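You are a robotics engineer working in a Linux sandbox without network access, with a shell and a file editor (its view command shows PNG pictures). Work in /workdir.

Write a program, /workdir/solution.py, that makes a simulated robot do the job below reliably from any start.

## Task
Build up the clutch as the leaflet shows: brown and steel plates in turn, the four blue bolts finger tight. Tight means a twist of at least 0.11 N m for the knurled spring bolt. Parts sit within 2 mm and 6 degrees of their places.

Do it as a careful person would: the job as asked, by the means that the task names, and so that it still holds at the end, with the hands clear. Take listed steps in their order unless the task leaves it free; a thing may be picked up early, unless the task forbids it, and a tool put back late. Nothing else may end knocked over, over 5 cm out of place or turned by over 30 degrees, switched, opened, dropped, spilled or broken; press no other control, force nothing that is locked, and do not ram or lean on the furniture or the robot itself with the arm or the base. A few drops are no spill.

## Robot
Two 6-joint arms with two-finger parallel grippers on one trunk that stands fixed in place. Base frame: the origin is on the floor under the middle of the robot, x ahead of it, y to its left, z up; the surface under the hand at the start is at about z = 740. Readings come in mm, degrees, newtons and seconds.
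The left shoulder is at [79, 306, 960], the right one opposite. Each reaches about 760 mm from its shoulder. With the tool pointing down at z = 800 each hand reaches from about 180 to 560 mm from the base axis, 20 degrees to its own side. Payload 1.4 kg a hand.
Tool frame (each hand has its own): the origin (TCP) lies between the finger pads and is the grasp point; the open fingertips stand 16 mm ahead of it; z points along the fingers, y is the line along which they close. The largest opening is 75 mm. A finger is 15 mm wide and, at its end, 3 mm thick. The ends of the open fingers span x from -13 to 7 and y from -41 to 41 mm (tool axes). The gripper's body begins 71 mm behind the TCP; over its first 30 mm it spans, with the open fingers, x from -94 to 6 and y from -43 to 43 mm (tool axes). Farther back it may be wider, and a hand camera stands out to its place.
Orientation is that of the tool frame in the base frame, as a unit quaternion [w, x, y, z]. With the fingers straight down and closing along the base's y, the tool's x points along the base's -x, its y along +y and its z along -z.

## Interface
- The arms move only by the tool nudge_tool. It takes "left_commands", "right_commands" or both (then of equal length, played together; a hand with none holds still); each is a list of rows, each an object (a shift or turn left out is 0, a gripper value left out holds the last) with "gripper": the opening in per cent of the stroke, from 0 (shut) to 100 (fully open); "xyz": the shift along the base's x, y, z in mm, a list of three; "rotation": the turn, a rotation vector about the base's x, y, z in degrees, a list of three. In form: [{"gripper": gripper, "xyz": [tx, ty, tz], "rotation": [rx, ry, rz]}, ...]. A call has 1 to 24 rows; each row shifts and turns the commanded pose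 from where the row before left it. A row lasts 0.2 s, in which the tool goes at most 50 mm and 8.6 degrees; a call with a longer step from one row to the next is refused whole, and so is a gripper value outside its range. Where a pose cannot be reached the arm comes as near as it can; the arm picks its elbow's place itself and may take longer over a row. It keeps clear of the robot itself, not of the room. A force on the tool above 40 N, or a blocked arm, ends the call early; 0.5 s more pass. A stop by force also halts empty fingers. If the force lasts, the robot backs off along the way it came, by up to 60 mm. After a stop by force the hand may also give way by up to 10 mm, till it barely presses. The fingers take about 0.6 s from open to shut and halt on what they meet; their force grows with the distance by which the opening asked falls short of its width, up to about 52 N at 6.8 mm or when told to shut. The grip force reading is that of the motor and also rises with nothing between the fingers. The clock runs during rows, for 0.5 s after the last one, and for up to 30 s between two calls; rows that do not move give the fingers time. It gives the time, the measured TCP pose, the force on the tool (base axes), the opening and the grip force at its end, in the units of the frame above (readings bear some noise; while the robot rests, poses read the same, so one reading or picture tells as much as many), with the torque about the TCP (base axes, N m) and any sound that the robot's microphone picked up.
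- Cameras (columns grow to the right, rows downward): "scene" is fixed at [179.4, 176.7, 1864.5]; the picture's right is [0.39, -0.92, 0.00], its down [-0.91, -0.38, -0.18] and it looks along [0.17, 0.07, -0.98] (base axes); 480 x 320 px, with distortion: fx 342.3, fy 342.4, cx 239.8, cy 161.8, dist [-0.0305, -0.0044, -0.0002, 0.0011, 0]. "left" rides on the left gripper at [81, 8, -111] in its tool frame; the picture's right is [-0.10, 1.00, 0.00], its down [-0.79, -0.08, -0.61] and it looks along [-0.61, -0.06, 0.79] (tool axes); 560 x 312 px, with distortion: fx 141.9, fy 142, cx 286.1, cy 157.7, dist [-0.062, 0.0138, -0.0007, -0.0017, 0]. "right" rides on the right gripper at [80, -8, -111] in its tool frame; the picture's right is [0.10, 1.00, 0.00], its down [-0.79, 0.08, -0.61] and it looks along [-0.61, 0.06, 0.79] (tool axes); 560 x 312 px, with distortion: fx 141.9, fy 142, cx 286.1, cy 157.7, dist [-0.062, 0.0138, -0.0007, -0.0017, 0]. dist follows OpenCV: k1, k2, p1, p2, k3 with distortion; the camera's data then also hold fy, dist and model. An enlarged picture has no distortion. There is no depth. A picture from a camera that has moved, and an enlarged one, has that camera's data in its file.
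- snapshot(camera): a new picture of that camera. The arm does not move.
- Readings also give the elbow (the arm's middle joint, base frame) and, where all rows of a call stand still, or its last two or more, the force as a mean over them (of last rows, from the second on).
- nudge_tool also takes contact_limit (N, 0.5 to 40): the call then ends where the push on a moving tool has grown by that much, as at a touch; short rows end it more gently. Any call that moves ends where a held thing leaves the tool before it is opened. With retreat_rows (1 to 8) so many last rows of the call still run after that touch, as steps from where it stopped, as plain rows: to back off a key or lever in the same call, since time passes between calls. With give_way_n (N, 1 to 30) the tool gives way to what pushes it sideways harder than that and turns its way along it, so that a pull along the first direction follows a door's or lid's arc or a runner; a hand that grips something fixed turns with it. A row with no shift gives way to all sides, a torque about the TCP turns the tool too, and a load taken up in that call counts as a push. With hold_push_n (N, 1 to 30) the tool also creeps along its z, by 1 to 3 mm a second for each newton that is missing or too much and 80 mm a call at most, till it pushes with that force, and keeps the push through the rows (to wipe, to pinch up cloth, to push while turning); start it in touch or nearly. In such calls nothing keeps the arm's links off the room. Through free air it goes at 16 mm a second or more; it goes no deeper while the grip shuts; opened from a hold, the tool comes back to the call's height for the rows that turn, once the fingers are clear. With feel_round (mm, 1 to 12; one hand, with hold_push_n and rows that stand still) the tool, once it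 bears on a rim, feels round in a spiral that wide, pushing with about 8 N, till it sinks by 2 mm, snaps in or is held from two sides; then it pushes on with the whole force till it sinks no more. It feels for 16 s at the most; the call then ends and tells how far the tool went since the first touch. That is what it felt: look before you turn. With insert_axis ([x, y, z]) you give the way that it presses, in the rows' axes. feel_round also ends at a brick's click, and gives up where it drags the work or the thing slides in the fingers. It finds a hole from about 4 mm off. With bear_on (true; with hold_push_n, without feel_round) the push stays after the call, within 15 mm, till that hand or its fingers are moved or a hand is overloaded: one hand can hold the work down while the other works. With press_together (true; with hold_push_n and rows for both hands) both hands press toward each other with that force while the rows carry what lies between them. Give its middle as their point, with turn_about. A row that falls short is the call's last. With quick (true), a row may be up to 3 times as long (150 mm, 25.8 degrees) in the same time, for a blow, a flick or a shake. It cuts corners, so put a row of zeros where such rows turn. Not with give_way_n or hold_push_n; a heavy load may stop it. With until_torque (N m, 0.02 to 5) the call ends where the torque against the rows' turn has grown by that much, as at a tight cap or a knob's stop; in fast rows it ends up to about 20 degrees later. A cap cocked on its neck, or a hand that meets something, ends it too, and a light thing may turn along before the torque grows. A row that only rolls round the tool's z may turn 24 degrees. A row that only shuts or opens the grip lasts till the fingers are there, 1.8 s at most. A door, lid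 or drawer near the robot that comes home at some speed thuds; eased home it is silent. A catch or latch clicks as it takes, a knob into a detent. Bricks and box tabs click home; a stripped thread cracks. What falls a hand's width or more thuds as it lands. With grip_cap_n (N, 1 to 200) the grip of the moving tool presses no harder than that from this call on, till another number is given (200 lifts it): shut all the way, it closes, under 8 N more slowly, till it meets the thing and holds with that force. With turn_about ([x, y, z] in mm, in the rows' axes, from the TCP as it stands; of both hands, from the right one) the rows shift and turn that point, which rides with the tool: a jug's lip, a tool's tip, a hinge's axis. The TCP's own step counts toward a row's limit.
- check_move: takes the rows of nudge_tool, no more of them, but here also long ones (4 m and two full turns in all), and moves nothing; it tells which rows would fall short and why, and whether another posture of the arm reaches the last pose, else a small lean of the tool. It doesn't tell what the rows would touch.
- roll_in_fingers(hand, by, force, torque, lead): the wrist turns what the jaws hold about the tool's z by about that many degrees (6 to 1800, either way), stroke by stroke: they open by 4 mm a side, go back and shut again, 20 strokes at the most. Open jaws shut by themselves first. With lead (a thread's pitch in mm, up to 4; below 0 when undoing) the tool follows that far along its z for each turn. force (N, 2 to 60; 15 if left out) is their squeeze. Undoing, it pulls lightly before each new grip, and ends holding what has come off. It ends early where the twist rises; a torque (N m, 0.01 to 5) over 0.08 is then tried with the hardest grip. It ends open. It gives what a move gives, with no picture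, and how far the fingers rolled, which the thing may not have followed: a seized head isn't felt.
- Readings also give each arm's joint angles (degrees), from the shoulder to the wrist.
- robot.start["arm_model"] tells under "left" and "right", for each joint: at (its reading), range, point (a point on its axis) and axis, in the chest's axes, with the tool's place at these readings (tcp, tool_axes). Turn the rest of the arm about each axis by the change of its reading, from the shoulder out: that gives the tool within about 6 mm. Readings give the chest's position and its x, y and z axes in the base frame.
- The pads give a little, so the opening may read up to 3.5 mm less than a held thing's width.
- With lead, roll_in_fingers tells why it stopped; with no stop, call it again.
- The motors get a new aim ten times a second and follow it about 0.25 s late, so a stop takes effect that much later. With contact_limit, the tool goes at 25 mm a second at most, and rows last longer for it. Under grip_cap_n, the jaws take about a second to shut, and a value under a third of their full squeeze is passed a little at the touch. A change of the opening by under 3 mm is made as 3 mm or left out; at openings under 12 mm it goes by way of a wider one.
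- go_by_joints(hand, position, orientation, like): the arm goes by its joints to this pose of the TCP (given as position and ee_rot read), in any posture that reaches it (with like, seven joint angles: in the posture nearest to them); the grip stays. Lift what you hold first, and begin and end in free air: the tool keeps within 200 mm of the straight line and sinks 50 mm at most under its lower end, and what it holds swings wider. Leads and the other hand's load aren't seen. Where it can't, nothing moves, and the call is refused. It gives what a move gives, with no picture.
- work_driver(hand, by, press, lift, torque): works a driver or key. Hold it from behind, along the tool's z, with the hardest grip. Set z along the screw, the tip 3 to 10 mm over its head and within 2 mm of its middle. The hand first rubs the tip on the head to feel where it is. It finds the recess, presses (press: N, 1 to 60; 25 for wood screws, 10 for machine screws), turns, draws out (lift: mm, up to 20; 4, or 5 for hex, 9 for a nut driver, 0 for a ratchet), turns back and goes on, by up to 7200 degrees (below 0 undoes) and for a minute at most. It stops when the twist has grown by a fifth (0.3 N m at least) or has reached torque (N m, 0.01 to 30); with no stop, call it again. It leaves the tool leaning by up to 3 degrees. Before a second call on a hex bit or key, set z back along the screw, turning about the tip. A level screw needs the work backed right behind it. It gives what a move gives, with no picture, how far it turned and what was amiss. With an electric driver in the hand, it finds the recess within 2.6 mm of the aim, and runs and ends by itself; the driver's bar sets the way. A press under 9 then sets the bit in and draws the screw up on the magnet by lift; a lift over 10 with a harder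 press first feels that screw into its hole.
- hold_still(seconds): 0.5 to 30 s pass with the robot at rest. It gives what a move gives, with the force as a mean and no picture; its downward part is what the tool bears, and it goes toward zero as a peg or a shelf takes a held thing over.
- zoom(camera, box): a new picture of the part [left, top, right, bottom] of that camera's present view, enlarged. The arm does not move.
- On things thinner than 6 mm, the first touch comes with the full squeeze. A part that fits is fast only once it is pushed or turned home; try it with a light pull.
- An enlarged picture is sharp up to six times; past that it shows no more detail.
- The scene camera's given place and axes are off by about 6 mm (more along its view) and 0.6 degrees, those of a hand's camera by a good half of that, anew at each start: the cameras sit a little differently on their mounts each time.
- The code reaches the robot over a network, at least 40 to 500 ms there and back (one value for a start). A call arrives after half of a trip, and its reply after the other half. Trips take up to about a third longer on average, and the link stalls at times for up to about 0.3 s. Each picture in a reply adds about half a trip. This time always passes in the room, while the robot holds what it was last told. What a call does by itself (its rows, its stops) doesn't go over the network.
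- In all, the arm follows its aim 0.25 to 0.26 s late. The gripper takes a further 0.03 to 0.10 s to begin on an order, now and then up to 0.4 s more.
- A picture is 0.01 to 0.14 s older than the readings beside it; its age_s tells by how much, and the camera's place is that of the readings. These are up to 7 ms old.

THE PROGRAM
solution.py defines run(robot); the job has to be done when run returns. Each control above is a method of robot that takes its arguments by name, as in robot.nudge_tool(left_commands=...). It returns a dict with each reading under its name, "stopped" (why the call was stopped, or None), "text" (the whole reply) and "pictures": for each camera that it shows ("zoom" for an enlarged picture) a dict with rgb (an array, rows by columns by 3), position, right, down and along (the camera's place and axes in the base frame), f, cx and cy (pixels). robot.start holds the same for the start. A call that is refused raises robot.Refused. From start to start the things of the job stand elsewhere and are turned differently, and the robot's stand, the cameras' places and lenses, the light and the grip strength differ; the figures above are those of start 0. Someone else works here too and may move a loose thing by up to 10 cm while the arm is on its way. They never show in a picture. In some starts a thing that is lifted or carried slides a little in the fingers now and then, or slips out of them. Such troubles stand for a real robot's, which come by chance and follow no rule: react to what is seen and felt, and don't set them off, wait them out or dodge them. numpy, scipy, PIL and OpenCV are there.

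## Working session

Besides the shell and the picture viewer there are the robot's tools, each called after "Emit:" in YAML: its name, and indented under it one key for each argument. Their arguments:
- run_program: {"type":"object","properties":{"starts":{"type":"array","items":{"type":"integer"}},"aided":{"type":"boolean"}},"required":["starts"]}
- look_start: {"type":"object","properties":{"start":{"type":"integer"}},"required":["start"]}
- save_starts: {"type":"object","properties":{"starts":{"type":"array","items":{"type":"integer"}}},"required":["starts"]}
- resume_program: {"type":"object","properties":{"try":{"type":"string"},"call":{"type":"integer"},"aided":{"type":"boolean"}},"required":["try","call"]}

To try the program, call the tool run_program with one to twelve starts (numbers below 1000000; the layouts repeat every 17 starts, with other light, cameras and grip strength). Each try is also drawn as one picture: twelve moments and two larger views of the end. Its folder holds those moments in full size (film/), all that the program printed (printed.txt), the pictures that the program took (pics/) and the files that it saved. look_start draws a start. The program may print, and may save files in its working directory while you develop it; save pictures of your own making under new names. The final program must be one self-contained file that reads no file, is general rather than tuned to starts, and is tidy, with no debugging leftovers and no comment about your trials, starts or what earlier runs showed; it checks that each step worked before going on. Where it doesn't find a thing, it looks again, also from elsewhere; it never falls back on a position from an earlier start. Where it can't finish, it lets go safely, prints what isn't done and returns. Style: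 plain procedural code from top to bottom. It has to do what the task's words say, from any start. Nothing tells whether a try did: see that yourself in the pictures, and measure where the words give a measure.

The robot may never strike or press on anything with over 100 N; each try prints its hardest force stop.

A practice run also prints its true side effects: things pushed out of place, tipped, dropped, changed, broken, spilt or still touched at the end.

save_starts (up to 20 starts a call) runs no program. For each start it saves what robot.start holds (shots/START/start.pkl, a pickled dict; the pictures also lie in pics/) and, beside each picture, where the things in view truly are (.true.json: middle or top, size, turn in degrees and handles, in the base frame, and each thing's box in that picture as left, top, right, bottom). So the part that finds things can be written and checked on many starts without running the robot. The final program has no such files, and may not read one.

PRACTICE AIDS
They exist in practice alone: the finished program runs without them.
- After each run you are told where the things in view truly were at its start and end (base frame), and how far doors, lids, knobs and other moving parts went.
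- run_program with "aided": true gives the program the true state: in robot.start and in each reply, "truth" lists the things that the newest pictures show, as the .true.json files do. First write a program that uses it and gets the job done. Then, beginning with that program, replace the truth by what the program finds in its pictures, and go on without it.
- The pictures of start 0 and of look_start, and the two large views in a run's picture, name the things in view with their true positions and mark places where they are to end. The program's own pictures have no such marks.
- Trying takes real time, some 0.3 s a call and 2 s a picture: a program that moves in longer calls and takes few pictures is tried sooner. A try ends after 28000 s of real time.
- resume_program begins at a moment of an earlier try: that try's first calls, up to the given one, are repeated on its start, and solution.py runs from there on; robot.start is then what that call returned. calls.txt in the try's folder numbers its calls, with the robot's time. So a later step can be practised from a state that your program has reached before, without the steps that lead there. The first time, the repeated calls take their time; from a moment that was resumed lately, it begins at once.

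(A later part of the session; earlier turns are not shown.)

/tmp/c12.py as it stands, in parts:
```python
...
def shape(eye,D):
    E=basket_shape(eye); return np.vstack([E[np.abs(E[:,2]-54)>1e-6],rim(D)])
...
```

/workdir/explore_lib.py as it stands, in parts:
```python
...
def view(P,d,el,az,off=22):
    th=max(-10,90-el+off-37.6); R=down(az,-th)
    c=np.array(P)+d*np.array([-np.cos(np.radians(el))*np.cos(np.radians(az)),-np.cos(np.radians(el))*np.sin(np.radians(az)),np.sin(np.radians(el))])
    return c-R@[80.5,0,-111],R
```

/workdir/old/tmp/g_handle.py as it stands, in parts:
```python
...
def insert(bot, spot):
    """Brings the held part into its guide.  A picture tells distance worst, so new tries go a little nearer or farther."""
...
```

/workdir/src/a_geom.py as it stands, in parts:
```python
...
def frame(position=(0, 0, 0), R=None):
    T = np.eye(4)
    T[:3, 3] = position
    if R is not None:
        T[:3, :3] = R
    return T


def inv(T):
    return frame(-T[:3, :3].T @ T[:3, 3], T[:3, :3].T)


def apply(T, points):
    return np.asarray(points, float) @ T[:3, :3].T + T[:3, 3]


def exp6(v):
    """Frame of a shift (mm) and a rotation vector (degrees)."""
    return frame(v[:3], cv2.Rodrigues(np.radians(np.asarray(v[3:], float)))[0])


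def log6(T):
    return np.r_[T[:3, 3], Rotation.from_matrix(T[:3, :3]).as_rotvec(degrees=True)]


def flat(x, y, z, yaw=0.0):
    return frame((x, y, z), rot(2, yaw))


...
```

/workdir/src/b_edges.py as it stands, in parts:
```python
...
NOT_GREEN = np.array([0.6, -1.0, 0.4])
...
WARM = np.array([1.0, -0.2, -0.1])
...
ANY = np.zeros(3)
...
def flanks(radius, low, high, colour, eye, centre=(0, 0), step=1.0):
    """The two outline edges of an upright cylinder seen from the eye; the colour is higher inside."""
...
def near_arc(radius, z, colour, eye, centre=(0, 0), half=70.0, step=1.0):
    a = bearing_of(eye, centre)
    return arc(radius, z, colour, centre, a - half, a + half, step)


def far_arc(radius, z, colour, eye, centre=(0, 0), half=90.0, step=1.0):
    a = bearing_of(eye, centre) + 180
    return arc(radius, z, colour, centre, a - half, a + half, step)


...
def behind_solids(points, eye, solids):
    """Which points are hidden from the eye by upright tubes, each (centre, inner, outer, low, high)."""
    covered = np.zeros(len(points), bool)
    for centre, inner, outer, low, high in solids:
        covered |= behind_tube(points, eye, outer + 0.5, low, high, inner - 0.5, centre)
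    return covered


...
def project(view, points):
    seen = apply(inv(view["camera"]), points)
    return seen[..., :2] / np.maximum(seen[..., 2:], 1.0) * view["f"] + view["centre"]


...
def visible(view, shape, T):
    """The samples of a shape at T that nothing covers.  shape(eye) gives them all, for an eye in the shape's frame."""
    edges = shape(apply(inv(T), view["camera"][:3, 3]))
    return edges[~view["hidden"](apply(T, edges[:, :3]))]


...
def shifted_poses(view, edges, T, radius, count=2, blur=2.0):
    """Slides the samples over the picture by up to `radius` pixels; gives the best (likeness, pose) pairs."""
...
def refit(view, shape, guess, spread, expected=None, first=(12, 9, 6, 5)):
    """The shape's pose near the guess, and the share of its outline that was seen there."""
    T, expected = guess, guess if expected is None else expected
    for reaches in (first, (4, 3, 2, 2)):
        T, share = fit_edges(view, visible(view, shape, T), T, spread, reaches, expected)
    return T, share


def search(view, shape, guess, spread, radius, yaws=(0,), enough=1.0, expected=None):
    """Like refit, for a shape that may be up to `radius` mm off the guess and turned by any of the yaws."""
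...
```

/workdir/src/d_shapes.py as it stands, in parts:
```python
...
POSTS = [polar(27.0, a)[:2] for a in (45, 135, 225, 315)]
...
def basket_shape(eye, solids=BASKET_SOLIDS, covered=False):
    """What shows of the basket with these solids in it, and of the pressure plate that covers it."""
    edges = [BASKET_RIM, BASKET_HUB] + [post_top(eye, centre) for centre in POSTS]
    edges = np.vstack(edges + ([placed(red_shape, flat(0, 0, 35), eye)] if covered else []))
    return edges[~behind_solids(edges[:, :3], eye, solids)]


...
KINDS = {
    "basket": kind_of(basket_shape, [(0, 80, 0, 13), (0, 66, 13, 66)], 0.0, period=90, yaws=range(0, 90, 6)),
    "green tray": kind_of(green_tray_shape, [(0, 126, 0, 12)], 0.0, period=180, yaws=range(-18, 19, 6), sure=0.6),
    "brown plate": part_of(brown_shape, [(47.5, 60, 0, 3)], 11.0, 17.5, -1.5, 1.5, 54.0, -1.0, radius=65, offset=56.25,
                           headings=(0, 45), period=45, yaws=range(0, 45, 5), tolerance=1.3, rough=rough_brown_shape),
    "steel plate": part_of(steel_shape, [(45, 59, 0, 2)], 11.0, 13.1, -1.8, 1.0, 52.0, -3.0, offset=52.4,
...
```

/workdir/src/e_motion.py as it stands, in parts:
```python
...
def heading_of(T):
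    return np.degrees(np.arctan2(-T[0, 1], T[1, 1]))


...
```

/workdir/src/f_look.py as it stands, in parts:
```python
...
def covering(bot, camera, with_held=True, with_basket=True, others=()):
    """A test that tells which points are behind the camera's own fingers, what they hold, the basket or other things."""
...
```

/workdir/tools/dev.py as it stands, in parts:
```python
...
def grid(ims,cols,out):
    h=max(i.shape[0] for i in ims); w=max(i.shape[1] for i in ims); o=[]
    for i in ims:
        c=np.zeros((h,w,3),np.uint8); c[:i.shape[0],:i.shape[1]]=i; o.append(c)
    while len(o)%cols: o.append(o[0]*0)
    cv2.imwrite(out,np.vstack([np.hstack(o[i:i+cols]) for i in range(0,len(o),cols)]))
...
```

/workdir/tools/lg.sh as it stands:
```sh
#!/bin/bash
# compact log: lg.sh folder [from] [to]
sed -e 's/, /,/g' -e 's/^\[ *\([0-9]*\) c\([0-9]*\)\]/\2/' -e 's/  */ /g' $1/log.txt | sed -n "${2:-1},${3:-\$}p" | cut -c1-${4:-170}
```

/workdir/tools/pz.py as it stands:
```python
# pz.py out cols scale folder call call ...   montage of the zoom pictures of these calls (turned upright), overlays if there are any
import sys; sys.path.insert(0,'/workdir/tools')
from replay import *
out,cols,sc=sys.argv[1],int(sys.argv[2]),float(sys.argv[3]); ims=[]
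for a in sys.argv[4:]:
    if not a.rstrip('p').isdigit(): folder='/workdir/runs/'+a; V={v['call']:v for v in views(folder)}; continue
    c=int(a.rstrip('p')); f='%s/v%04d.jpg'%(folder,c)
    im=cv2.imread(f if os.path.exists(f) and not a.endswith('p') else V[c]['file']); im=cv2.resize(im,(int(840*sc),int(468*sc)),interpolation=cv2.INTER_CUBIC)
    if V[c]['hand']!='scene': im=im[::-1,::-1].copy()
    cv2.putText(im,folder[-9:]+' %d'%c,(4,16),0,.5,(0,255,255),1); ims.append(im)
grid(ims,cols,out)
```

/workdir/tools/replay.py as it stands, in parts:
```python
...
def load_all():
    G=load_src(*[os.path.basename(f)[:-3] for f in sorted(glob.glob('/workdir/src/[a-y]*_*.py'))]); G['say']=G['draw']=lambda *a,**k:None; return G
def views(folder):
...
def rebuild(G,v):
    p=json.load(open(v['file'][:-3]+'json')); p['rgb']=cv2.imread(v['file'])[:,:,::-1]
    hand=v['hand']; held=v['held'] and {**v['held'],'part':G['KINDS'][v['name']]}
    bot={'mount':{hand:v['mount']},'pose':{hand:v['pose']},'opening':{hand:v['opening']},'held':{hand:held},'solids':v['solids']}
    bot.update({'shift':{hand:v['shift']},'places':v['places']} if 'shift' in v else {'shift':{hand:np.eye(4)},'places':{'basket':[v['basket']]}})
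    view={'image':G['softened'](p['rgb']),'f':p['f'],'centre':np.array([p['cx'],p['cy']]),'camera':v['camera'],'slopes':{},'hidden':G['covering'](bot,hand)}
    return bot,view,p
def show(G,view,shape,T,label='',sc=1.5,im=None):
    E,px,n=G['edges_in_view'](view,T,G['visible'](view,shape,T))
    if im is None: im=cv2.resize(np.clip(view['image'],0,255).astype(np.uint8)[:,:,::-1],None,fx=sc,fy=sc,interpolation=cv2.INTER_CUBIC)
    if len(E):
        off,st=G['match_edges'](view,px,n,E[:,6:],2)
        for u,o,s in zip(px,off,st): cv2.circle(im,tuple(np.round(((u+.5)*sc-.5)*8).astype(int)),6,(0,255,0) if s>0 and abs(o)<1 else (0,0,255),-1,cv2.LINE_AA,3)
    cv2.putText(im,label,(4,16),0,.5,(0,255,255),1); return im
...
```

View /tmp/m.png

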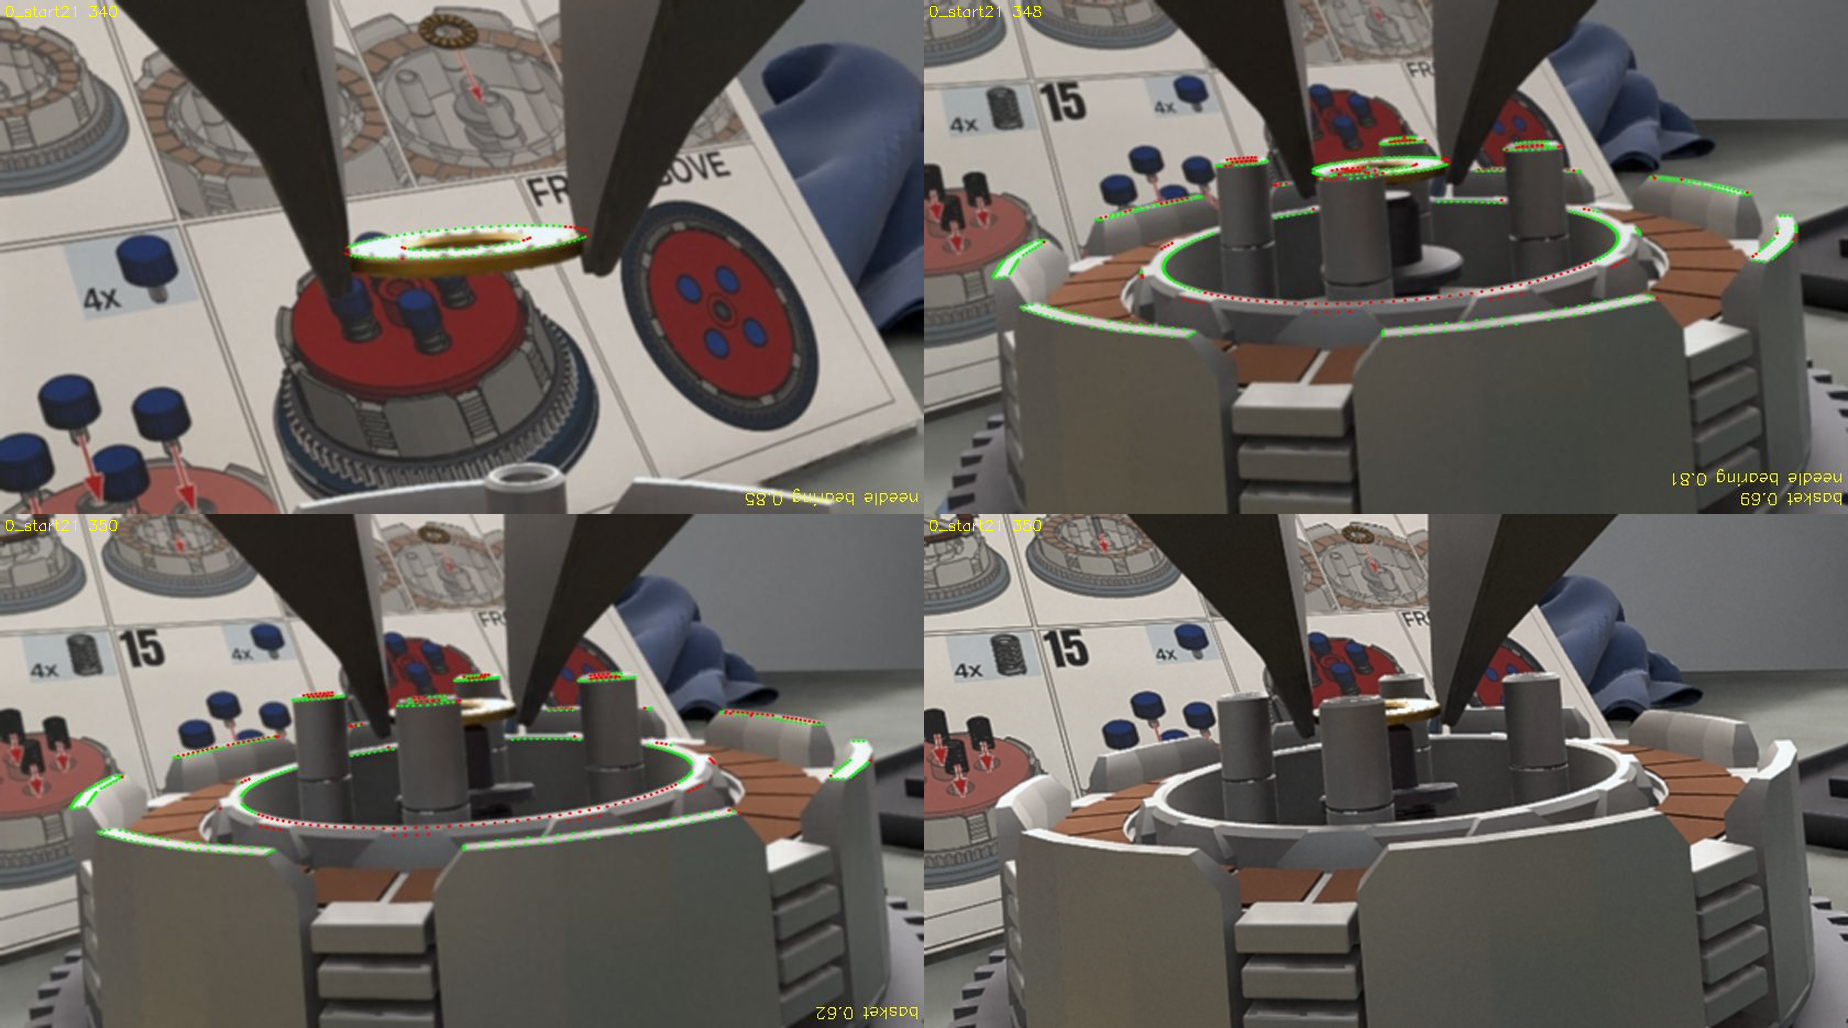

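```bash
cd /workdir; grep -h "TRUE push\|SEAT push" runs/030_start21/log.txt runs/030_start33/log.txt runs/030_start19/log.txt| cut -c1-170; tools/lg.sh runs/030_start21 | grep "plan left\|lower" | awk '$1>=240 && $1<=320' | cut -c1-120; cat > /tmp/g1.py <<'EOF'
import sys; sys.path.insert(0,'/workdir/tools')
from replay import *
G=load_all(); globals().update({k:v for k,v in G.items() if not k.startswith('__')})
np.set_printoptions(precision=2,suppress=True,linewidth=160)
V={v['call']:v for v in views('/workdir/runs/030_start21')}
ims=[]
for c in (339,342,348,350):
    v=V[c]; bot,view,p=rebuild(G,v); hand='left'; guess=v['shift']@v['places']['basket'][0]
    view['hidden']=covering(bot,hand,with_basket=False)
    rim=lambda eye: basket_shape(eye,v['solids'])
    def posts(eye):
        e=np.vstack([flanks(5.0,40,65,ANY,eye,centre) for centre in POSTS])
        return e[~behind_solids(e[:,:3],eye,[(a,b,c-0.7,d,f) for a,b,c,d,f in v['solids']])]
    both=lambda eye: np.vstack([rim(eye),posts(eye)])
    T,s0=search(view,rim,guess,(8,8,8,3,3,3),7,enough=0.75)
    T1,s1=refit(view,both,T,(8,8,8,3,3,3),first=(5,4,3))
    H=flat(0,0,57,heading_of(inv(T)@v['pose']))
    print(c,s0,s1,log6(inv(T@H)@T1@H),apply(inv(T@H),view['camera'][:3,3]))
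    if c in (348,350):
        im=show(G,view,both,T1,sc=3.2)[::-1,::-1]; ims.append(im[200:800,100:1700].copy())
grid(ims,1,'/tmp/m.png')
EOF
python3 /tmp/g1.py
```

```text
[ 456 c293] SEAT push rod 0.92 [0.01, -0.09, -0.05, 0.14, 0.22, 0.0]
[ 456 c294] TRUE push rod [669.0, 135.0] 176.0 [(0.0, 0.0, [746.0, 782.0], 0)]
[ 495 c319] SEAT pusher 0.91 [-0.04, -0.24, 0.34, 0.2, -0.31, 0.0]
[ 495 c320] TRUE pusher [669.0, 135.0] 176.0 [(0.0, 0.0, [777.0, 798.0], 0)]
[ 457 c311] SEAT push rod 0.0 [0.0, 0.0, 0.0, 0.0, 0.0, 0.0]
[ 461 c313] SEAT push rod 1.0 [-0.12, -0.27, 0.15, 0.13, 0.02, 0.0]
[ 461 c314] TRUE push rod [639.0, 27.0] -86.0 [(1.0, -1.0, [746.0, 782.0], 0)]
[ 500 c339] SEAT pusher 0.91 [-0.07, 0.12, 0.13, 0.01, -0.23, 0.0]
[ 500 c340] TRUE pusher [639.0, 27.0] -86.0 [(0.0, 0.0, [777.0, 798.0], 0)]
[ 470 c357] SEAT push rod 0.92 [-0.12, -0.2, 0.13, -0.0, -0.13, 0.0]
[ 470 c358] TRUE push rod [590.0, 79.0] -92.0 [(0.0, 0.0, [746.0, 782.0], 0)]
[ 507 c383] SEAT pusher 0.94 [0.24, -0.14, 0.25, 0.15, -0.13, 0.0]
[ 507 c384] TRUE pusher [590.0, 79.0] -92.0 [(1.0, 0.0, [777.0, 798.0], 0)]
250 lower -2.0 aside [-0.36,0.92,-0.01] above -1.91 turn 0.53 [-0.3,-0.1,1.6]
270 plan left push rod 48 -13.44 115.41
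273 plan left push rod 48 -13.69 114.87
289 lower -2.5 aside [-1.23,-0.37,0.02] above -4.03 turn 1.57 [-3.3,0.5,0.8]
294 plan left pusher 48 -24.33 128.05
297 plan left pusher 48 -23.79 128.75
313 lower -2.5 aside [-0.7,-0.65,0.03] above -2.36 turn 0.87 [-0.6,-1.2,2.0]
315 lower -5.5 aside [0.49,-0.18,-0.0] above -4.78 turn 1.15 [-1.0,-0.6,1.6]
320 plan left needle bearing 48 -23.85 151.82
339 0.906832298136646 0.9108433734939759 [ 0.01 -0.03 -0.01 -0.01 -0.01  0.03] [-143.29   12.54   59.39]
342 0.7695035460992907 0.7680763983628922 [-0.04 -0.06  0.   -0.01  0.01 -0.08] [-143.67   11.66   30.84]
348 0.6877256317689531 0.699290780141844 [-0.05 -0.05  0.01 -0.01  0.01 -0.05] [-142.49   13.14   22.58]
350 0.6172607879924953 0.6490455212922174 [-0.17 -0.05  0.03 -0.02  0.02 -0.04] [-139.91   13.37   17.9 ]
```

View /tmp/m.png

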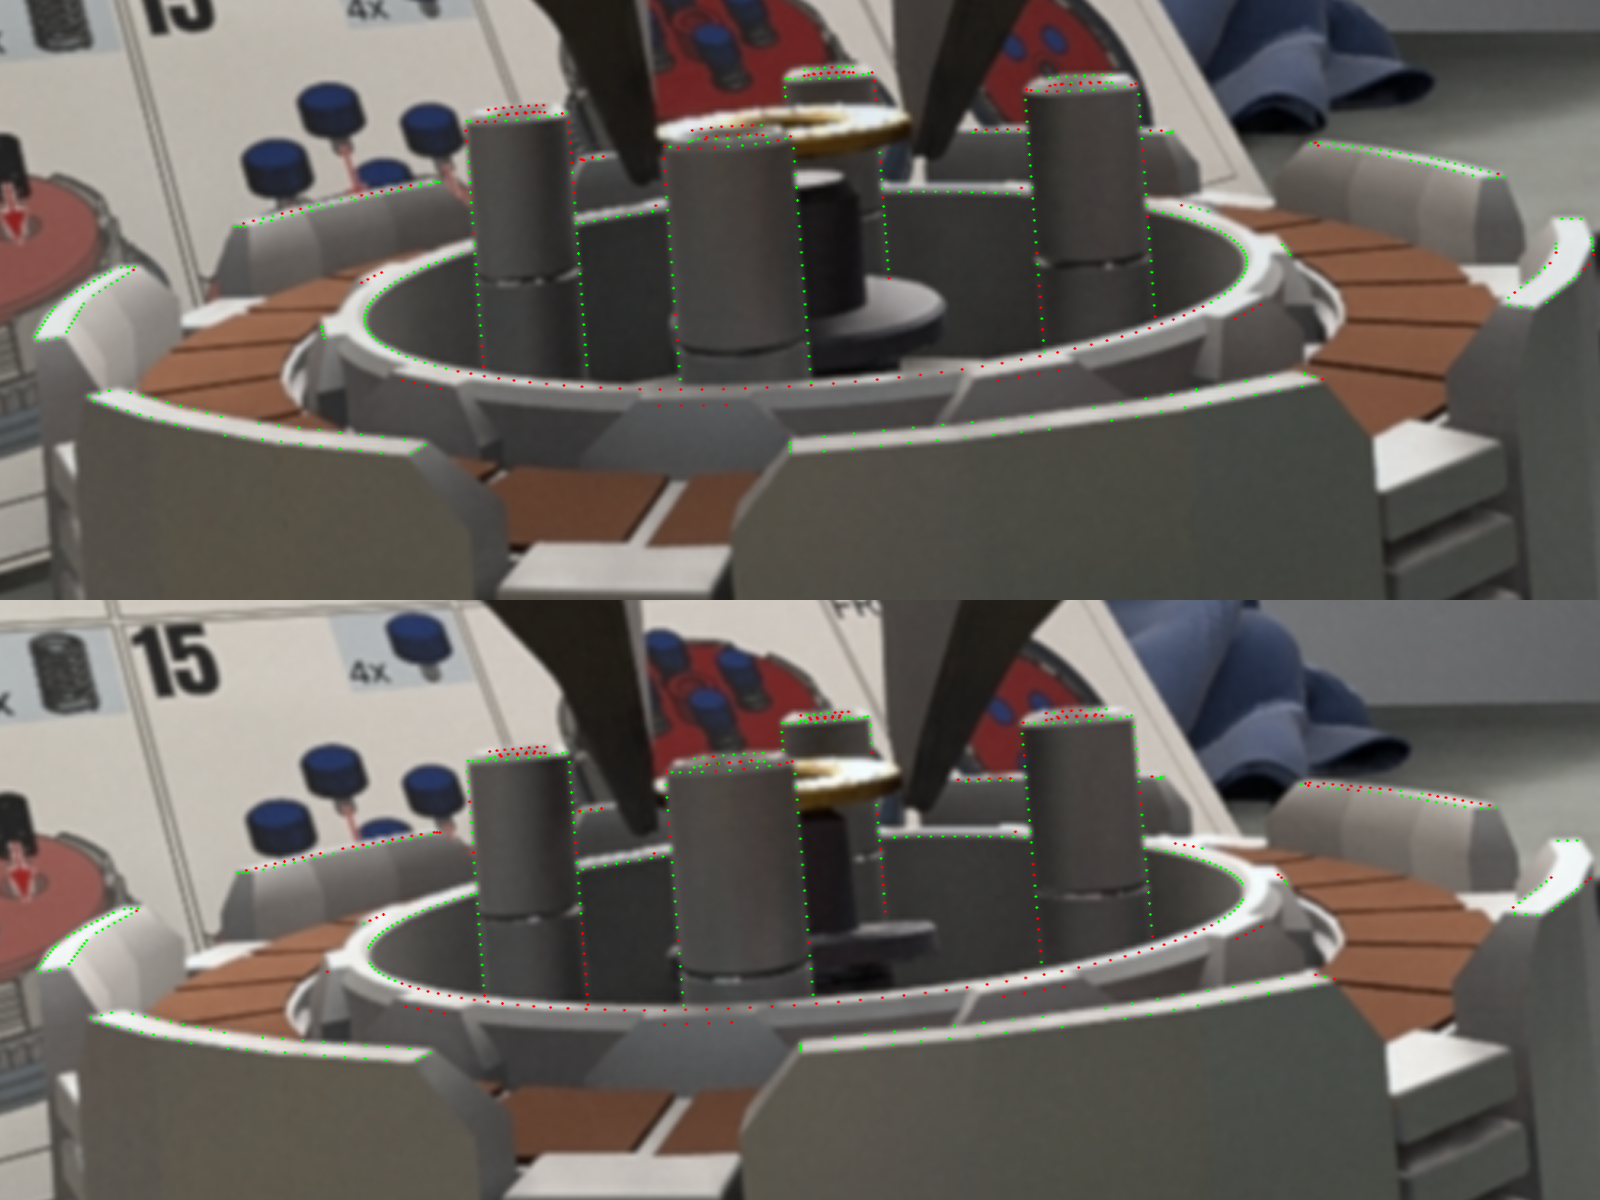

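```bash
cd /workdir; cat > /tmp/g2.py <<'EOF'
import sys; sys.path.insert(0,'/workdir/tools')
from replay import *
G=load_all(); globals().update({k:v for k,v in G.items() if not k.startswith('__')})
np.set_printoptions(precision=2,suppress=True,linewidth=160)
ims=[]
for s in (21,33,19,26,31,24,5):
    V=[v for v in views('/workdir/runs/030_start%d'%s) if v['name'] in ('needle bearing','washer') and v['log'] and v['log'][0].startswith('held')]
    seen={}
    for v in V:
        if seen.setdefault(v['name'],0)>=2: continue
        seen[v['name']]+=1
        bot,view,p=rebuild(G,v); view['hidden']=covering(bot,'left',with_held=False)
        part=KINDS[v['name']]; guess=v['pose']@v['held']['taken']; H=flat(0,0,0,heading_of(inv(guess)@v['pose']))
        sight=guess[:3,3]-view['camera'][:3,3]; sight/=np.linalg.norm(sight)
        fits=[refit(view,part['bare'],frame(sight*d)@guess,(8,8,3,3,3,2),first=(6,5)) for d in (-6,-3,0,3,6)]
        T,sh=max(fits,key=lambda f:f[1]); eye=apply(inv(T),view['camera'][:3,3])
        print(s,v['call'],v['name'][:6],'el %.0f'%np.degrees(np.arctan2(eye[2],np.hypot(*eye[:2]))),v['log'][0][5:9],'free %.2f'%sh,log6(inv(guess@H)@T@H)[:5],[round(float(log6(inv(guess@H)@f[0]@H)[0]),1) for f in fits])
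        if s in (21,33) and seen[v['name']]==2:
            im=show(G,view,part['bare'],T,sc=4)[::-1,::-1]; u=np.array(im.shape[1::-1])-project(view,T[:3,3])*4
            ims.append(im[int(u[1])-150:int(u[1])+130,int(u[0])-450:int(u[0])+450].copy())
grid(ims,2,'/tmp/m.png')
EOF
python3 /tmp/g2.py;  python3 tools/pz.py /tmp/m2.png 2 1.1 030_start21 330 332 334 334p
```

```text
21 337 needle el 8 0.83 free 0.96 [ 6.45 -0.15 -0.28  0.28  0.53] [5.7, 6.0, 6.2, 6.5, 6.7]
21 340 needle el 8 0.85 free 0.92 [ 5.84 -0.1  -0.34  0.19  0.81] [4.7, 5.2, 5.5, 5.8, 6.1]
33 354 needle el 10 0.84 free 0.98 [ 5.44  0.09 -0.5   3.29  0.94] [4.6, 5.2, 4.7, 5.4, 5.6]
33 357 needle el 10 0.78 free 0.87 [ 4.94  0.13 -0.53  3.22  1.22] [-3.7, 4.3, 4.4, 4.6, 4.9]
33 428 washer el 12 0.94 free 0.99 [ 1.47 -0.17 -0.37  0.15 -0.09] [1.2, 1.3, 1.3, 1.4, 1.5]
33 431 washer el 12 0.9  free 0.95 [ 0.94 -0.14 -0.31  0.11  0.02] [0.9, 1.0, 1.1, 1.1, 1.2]
19 395 needle el 14 0.94 free 0.98 [ 1.26 -0.11  0.39 -2.32 -0.28] [1.3, 1.3, 1.4, 1.5, 1.5]
19 398 needle el 14 0.94 free 0.99 [ 1.35 -0.12  0.32 -2.33 -0.21] [1.4, 1.4, 1.5, 1.6, 1.6]
19 420 washer el 11 0.97 free 0.66 [-16.96   2.78   3.29   2.43  -1.44] [-17.0, -11.4, -10.2, -1.4, 4.4]
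19 423 washer el 9 0.9  free 0.91 [ 0.33  0.02  0.98  4.88 -0.14] [-3.4, -0.4, -0.1, 0.2, 0.3]
26 298 needle el 21 0.86 free 0.48 [ 3.4  -0.48 -0.94  2.29 -1.72] [3.3, 3.4, 3.3, 3.4, 3.4]
26 301 needle el 22 0.89 free 0.44 [ 1.32 -0.61  0.24 -0.88 -2.56] [1.3, 2.1, 2.8, 2.8, 6.4]
26 326 washer el 20 0.86 free 0.87 [ 0.94 -0.28  0.8  -4.3   0.  ] [-4.2, -4.2, -1.4, 0.9, 0.9]
26 329 washer el 21 0.88 free 0.60 [-4.99 -0.63  2.61 -2.49 -0.65] [-5.7, -5.0, -4.6, -0.5, -0.3]
31 406 needle el 17 1.0  free 0.61 [-7.59  1.26  2.7   1.86 -0.5 ] [-7.6, -6.0, 2.3, 2.4, 2.7]
31 409 needle el 17 0.94 free 0.66 [-10.78   1.77   3.5    1.28  -0.73] [-10.8, 1.7, 2.1, 2.1, 2.2]
31 434 washer el 17 0.98 free 0.70 [-6.21  0.98  2.74  2.61 -0.16] [-6.2, -5.2, -5.9, -4.8, -4.7]
31 437 washer el 17 0.95 free 0.69 [-5.36  0.91  2.55  2.61 -0.28] [-5.5, -5.4, -7.0, -5.2, 0.9]
24 310 needle el 33 0.71 free 0.64 [ 1.59  0.49  0.35 -1.3  -0.96] [-0.6, -0.5, 1.2, 1.4, 1.6]
24 313 needle el 33 0.66 free 0.73 [ 6.22 -0.28 -2.26  1.09 -1.39] [-1.6, -1.4, -0.9, 3.9, 6.2]
24 336 washer el 38 0.82 free 0.91 [ 1.76 -0.27 -1.02 -1.86 -2.74] [1.4, 1.6, 1.7, 1.8, 1.9]
24 339 washer el 35 0.77 free 0.78 [ 1.36 -0.24 -0.49 -1.97 -0.52] [1.4, 1.4, 1.5, 1.6, 1.6]
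5 309 needle el 46 0.87 free 0.85 [ 1.26 -0.17 -0.22 -3.41 -0.94] [-2.4, 0.8, 1.1, 1.3, 1.4]
5 312 needle el 46 0.77 free 0.79 [ 0.82 -0.04  0.2  -4.19 -0.52] [-2.2, -0.5, 0.8, 0.8, 0.8]
5 341 washer el 50 0.59 free 0.61 [ 2.76 -0.27 -1.83  3.83 -2.72] [-1.9, 1.1, 2.4, 2.6, 2.8]
5 344 washer el 48 0.74 free 0.75 [ 0.78  0.2   0.48  4.5  -1.13] [-2.5, 0.8, 0.8, 0.9, 0.9]
```

View /tmp/m.png

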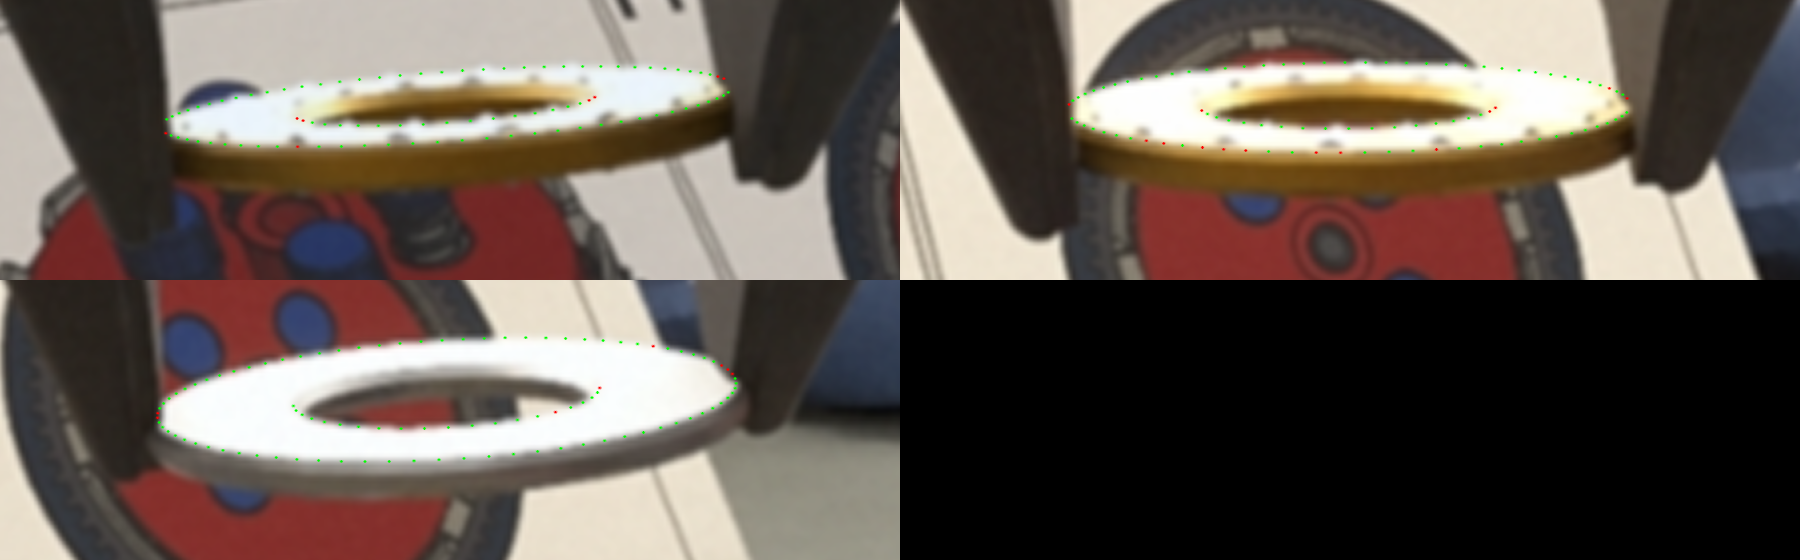

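View /tmp/m2.png

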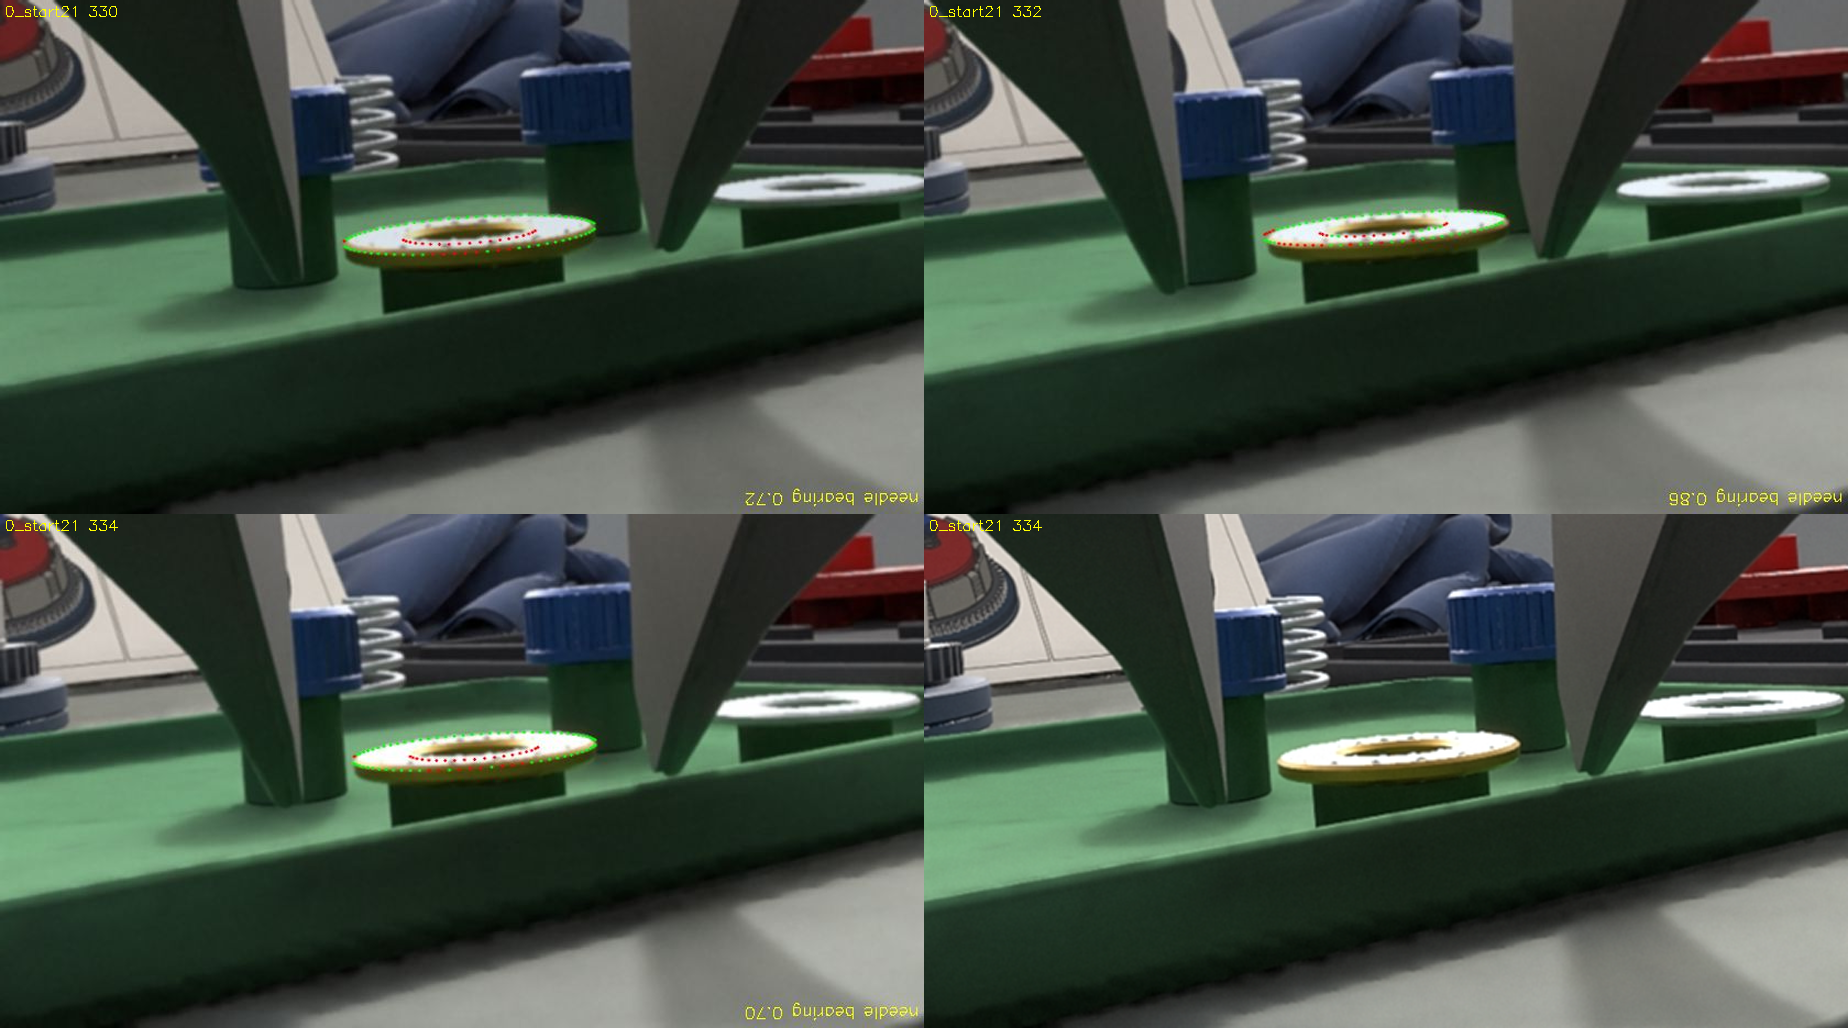

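```bash
cd /workdir; cat > /tmp/g3.py <<'EOF'
import sys; sys.path.insert(0,'/workdir/tools')
from replay import *
G=load_all(); globals().update({k:v for k,v in G.items() if not k.startswith('__')})
np.set_printoptions(precision=2,suppress=True,linewidth=160)
def new(eye,top,colour):
    face=[near_arc(12.62,top,WARM,eye,half=60),far_arc(12.8,top,WARM,eye,half=60),near_arc(6.7,top,-WARM,eye,half=60)]
    return np.vstack(face+[flanks(13,0.4,top-0.4,colour,eye,step=0.08)])
ims=[]
for s in (21,33,19,26,31):
    V=views('/workdir/runs/030_start%d'%s)
    for i,v in enumerate(V):
        if v['name'] in ('needle bearing','washer') and V[i-1]['name'] is None:
            u=V[i-1]; part=KINDS[v['name']]
            bot,view,p=rebuild(G,u); guess=u['pose']@v['held']['taken']; H=flat(0,0,0,heading_of(inv(guess)@u['pose']))
            out=[]
            for shape in (part['shape'],lambda e:new(e,2.0 if 'bear' in v['name'] else 1.5,NOT_GREEN),lambda e:new(e,2.0 if 'bear' in v['name'] else 1.5,ANY)):
                T,sh=search(view,shape,guess,(8,8,5,1,1,2),5,enough=0.9); T,sh=refit(view,shape,T,(8,8,5,1,1,2),first=(4,3)); out.append('%.2f %5.1f'%(sh,log6(inv(guess@H)@T@H)[0]))
                if len(out)==2:
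                    im=show(G,view,shape,T,sc=4)[::-1,::-1]; w=np.array(im.shape[1::-1])-project(view,T[:3,3])*4
                    ims.append(cv2.getRectSubPix(im.copy(),(800,260),(float(w[0]),float(w[1]))))
            eye=apply(inv(T),view['camera'][:3,3])
            print(s,u['call'],v['name'][:6],'el %.0f'%np.degrees(np.arctan2(eye[2],np.hypot(*eye[:2]))),out)
grid(ims,2,'/tmp/m.png')
EOF
python3 /tmp/g3.py
```

```text
21 334 needle el 7 ['0.70  -0.1', '0.80  -1.6', '0.84   1.1']
33 351 needle el 12 ['0.77   0.3', '0.80   5.1', '0.76   5.3']
33 425 washer el 12 ['0.98  -0.0', '1.00   0.1', '0.99   2.0']
19 392 needle el 13 ['0.92   0.1', '0.96   0.8', '0.91   0.0']
19 417 washer el 10 ['0.89   0.0', '0.92   0.0', '0.85   0.6']
26 295 needle el 21 ['0.97   0.7', '1.00   1.8', '0.91   6.9']
26 323 washer el 21 ['0.96  -0.0', '1.00   0.3', '0.98   3.1']
31 403 needle el 17 ['1.00   0.1', '1.00   0.7', '0.95   2.4']
31 431 washer el 17 ['1.00   0.0', '1.00   0.1', '0.94   3.5']
```

View /tmp/m.png

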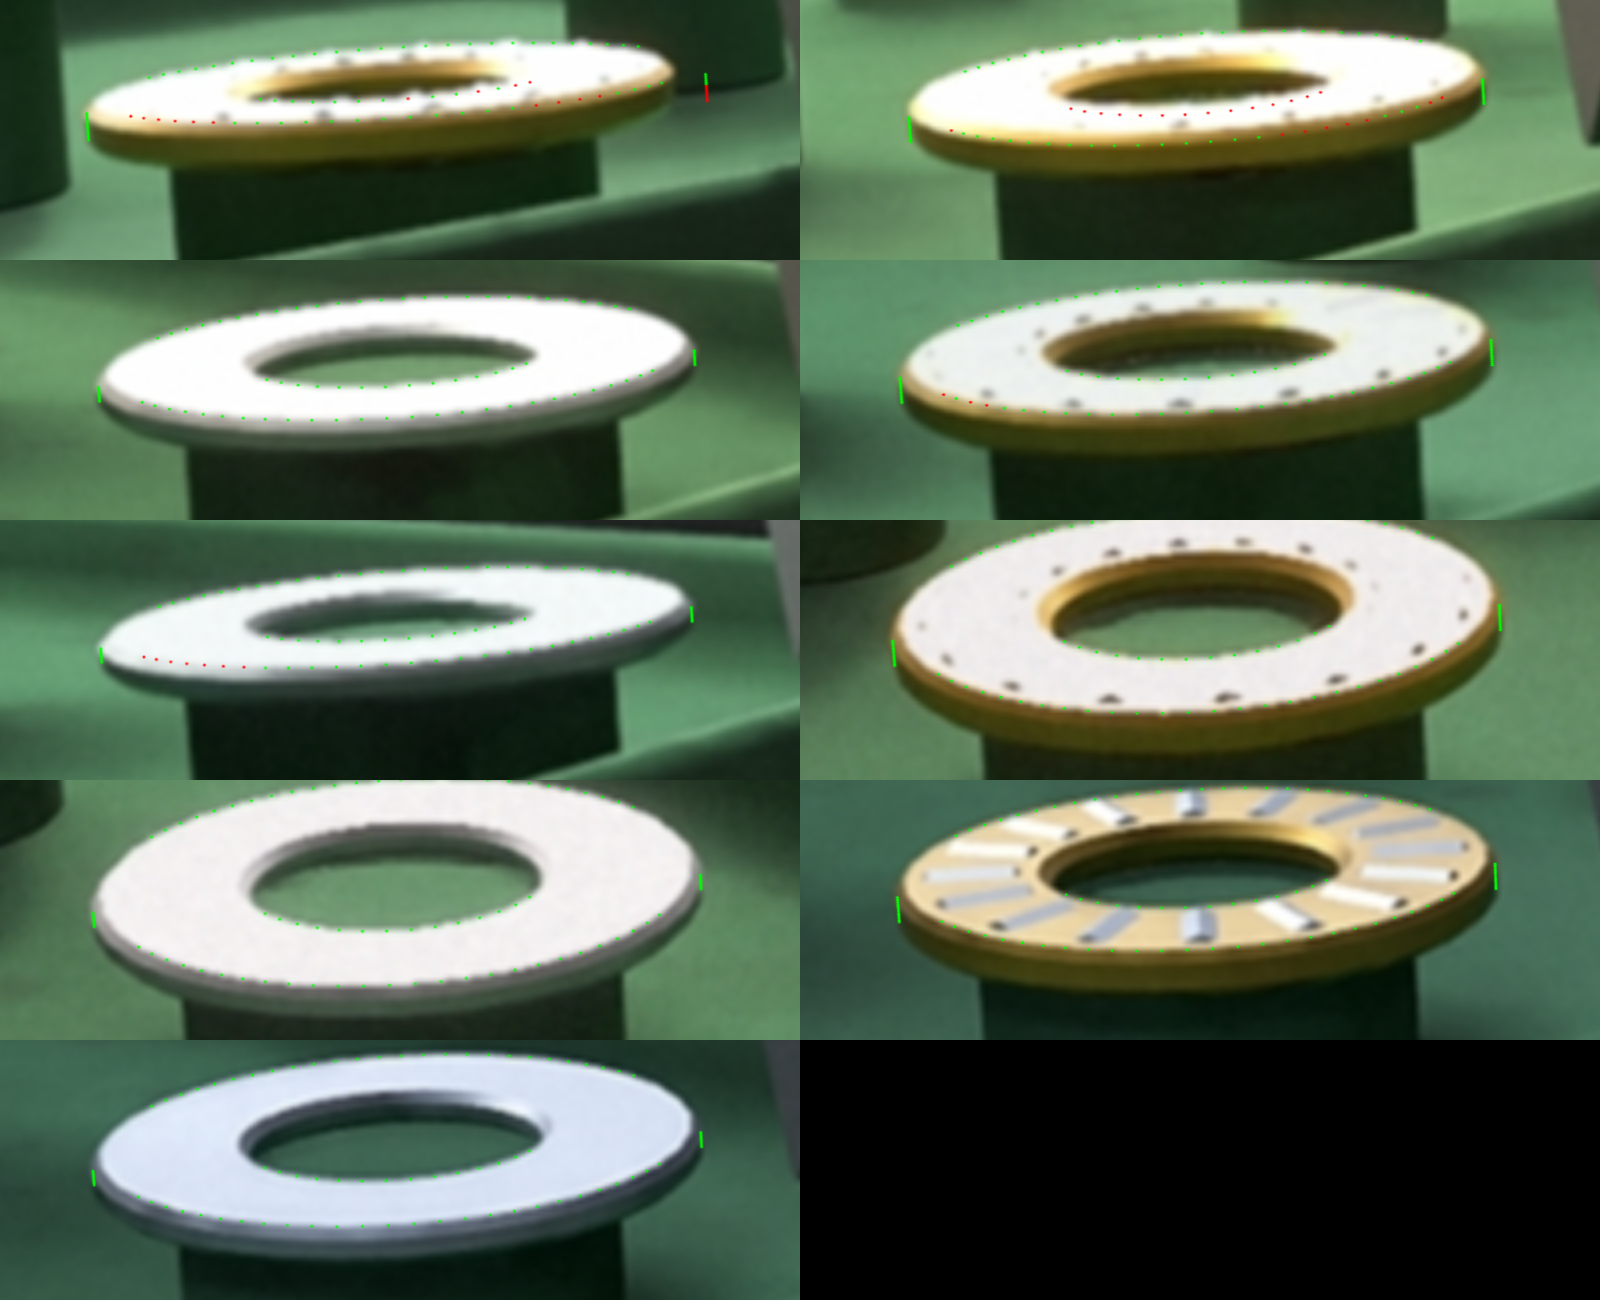

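```bash
cd /workdir; cat > /tmp/g4.py <<'EOF'
import sys; sys.path.insert(0,'/workdir/tools')
from replay import *
G=load_all(); globals().update({k:v for k,v in G.items() if not k.startswith('__')})
np.set_printoptions(precision=1,suppress=True,linewidth=160)
def A(eye,top):
    return np.vstack([near_arc(12.62,top,WARM,eye,half=60),far_arc(12.8,top,WARM,eye,half=60),near_arc(6.7,top,-WARM,eye,half=60),flanks(13,0.4,top-0.4,NOT_GREEN,eye,step=0.08)])
def B(eye,top):
    return np.vstack([near_arc(12.62,top,WARM,eye,half=60,step=1.5),far_arc(12.9,top-0.1,NOT_GREEN,eye,half=88,step=0.8),near_arc(12.9,0.15,NOT_GREEN,eye,half=88,step=0.8),near_arc(6.6,top,-WARM,eye,half=60,step=1.5),flanks(13,0.4,top-0.4,NOT_GREEN,eye,step=0.1)])
def C(eye,top):
    return np.vstack([near_arc(12.62,top,WARM,eye,half=60),far_arc(12.9,top-0.1,NOT_GREEN,eye,half=88,step=0.8),near_arc(6.6,top,-WARM,eye,half=60),flanks(13,0.4,top-0.4,NOT_GREEN,eye,step=0.08)])
rng=np.random.default_rng(0)
for s in (21,33,19,26,31):
    V=views('/workdir/runs/030_start%d'%s)
    for i,v in enumerate(V):
        if v['name'] in ('needle bearing','washer') and V[i-1]['name'] is None:
            u=V[i-1]; part=KINDS[v['name']]; top=2.0 if 'bear' in v['name'] else 1.5
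            bot,view,p=rebuild(G,u); guess=u['pose']@v['held']['taken']; H=flat(0,0,0,heading_of(inv(guess)@u['pose']))
            out=[]; P=[guess@H@exp6(np.r_[rng.normal(size=3)*[3,2,2],0,0,0])@inv(H) for k in range(8)]
            for f in (A,B,C):
                shape=lambda e:f(e,top); r=[]
                for g in P:
                    T,sh=search(view,shape,g,(5,5,5,.6,.6,3),7,enough=0.9); r.append((sh,log6(inv(guess@H)@T@H)[0]))
                r=np.array(r); out.append('%.2f %4.1f (%4.1f..%4.1f)'%(r[:,0].mean(),np.median(r[:,1]),r[:,1].min(),r[:,1].max()))
            print(s,u['call'],v['name'][:6],' | '.join(out))
EOF
python3 /tmp/g4.py
```

```text
21 334 needle 0.81 -1.4 (-1.6..-1.3) | 0.69 -1.7 (-10.8..10.9) | 0.82 -1.5 (-1.7.. 6.1)
33 351 needle 0.80  5.1 ( 5.0.. 5.2) | 0.76  5.6 ( 5.4.. 5.7) | 0.86  5.0 ( 5.0.. 5.1)
33 425 washer 1.00  0.0 ( 0.0.. 0.1) | 0.78  0.5 ( 0.5.. 0.6) | 1.00  0.2 ( 0.2.. 0.3)
19 392 needle 0.96  0.7 ( 0.7.. 0.8) | 0.84  1.1 ( 1.1.. 1.2) | 0.91  0.9 ( 0.8.. 0.9)
19 417 washer 0.92  0.0 (-0.0.. 0.0) | 0.79  0.5 ( 0.4.. 0.6) | 0.93  0.1 ( 0.0.. 0.1)
26 295 needle 1.00  1.7 ( 1.7.. 1.8) | 0.83  2.3 ( 2.2.. 2.3) | 1.00  1.9 ( 1.8.. 1.9)
26 323 washer 1.00  0.3 ( 0.3.. 0.4) | 0.80  0.7 ( 0.7.. 0.7) | 1.00  0.5 ( 0.4.. 0.5)
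31 403 needle 1.00  0.6 ( 0.6.. 0.7) | 0.86  1.1 ( 1.1.. 1.1) | 1.00  0.7 ( 0.7.. 0.8)
31 431 washer 1.00  0.1 ( 0.1.. 0.2) | 0.86  0.7 ( 0.6.. 0.8) | 1.00  0.3 ( 0.3.. 0.4)
```

```bash
cd /workdir; cat > /tmp/g5.py <<'EOF'
exec(open('/tmp/g4.py').read().split('rng=')[0])
V={v['call']:v for v in views('/workdir/runs/030_start21')}; ims=[]
for c in (330,332,334):
    u=V[c]; bot,view,p=rebuild(G,u); guess=V[334]['pose']@V[337]['held']['taken']; H=flat(0,0,0,heading_of(inv(guess)@u['pose']))
    shape=lambda e:C(e,2.0); sight=guess[:3,3]-view['camera'][:3,3]; sight/=np.linalg.norm(sight)
    for d in (0,7):
        g=frame(sight*d)@guess; g=shifted_poses(view,visible(view,shape,g),g,40,1)[0][1]
        T,sh=refit(view,shape,g,(5,5,5,.6,.6,3),first=(6,5)); print(c,d,sh,log6(inv(guess@H)@T@H))
        im=show(G,view,shape,T,sc=4)[::-1,::-1]; w=np.array(im.shape[1::-1])-project(view,T[:3,3])*4
        ims.append(cv2.getRectSubPix(im.copy(),(800,260),(float(w[0]),float(w[1]))))
grid(ims,2,'/tmp/m.png')
EOF
python3 /tmp/g5.py
```

```text
330 0 0.7966101694915254 [ 0.2  0.1  0.1  0.4  0.5 -0. ]
330 7 0.847457627118644 [ 6.8  0.2 -0.7 -0.2  0.5  0. ]
332 0 0.8793103448275862 [ 6.1  0.2 -0.5 -0.2  0.5  0. ]
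332 7 0.8793103448275862 [ 6.2  0.2 -0.5 -0.2  0.5  0. ]
334 0 0.8275862068965517 [-1.5 -0.2  0.4  0.3  0.9 -0. ]
334 7 0.8103448275862069 [ 6.2 -0.2 -0.6 -0.1  0.5 -0. ]
```

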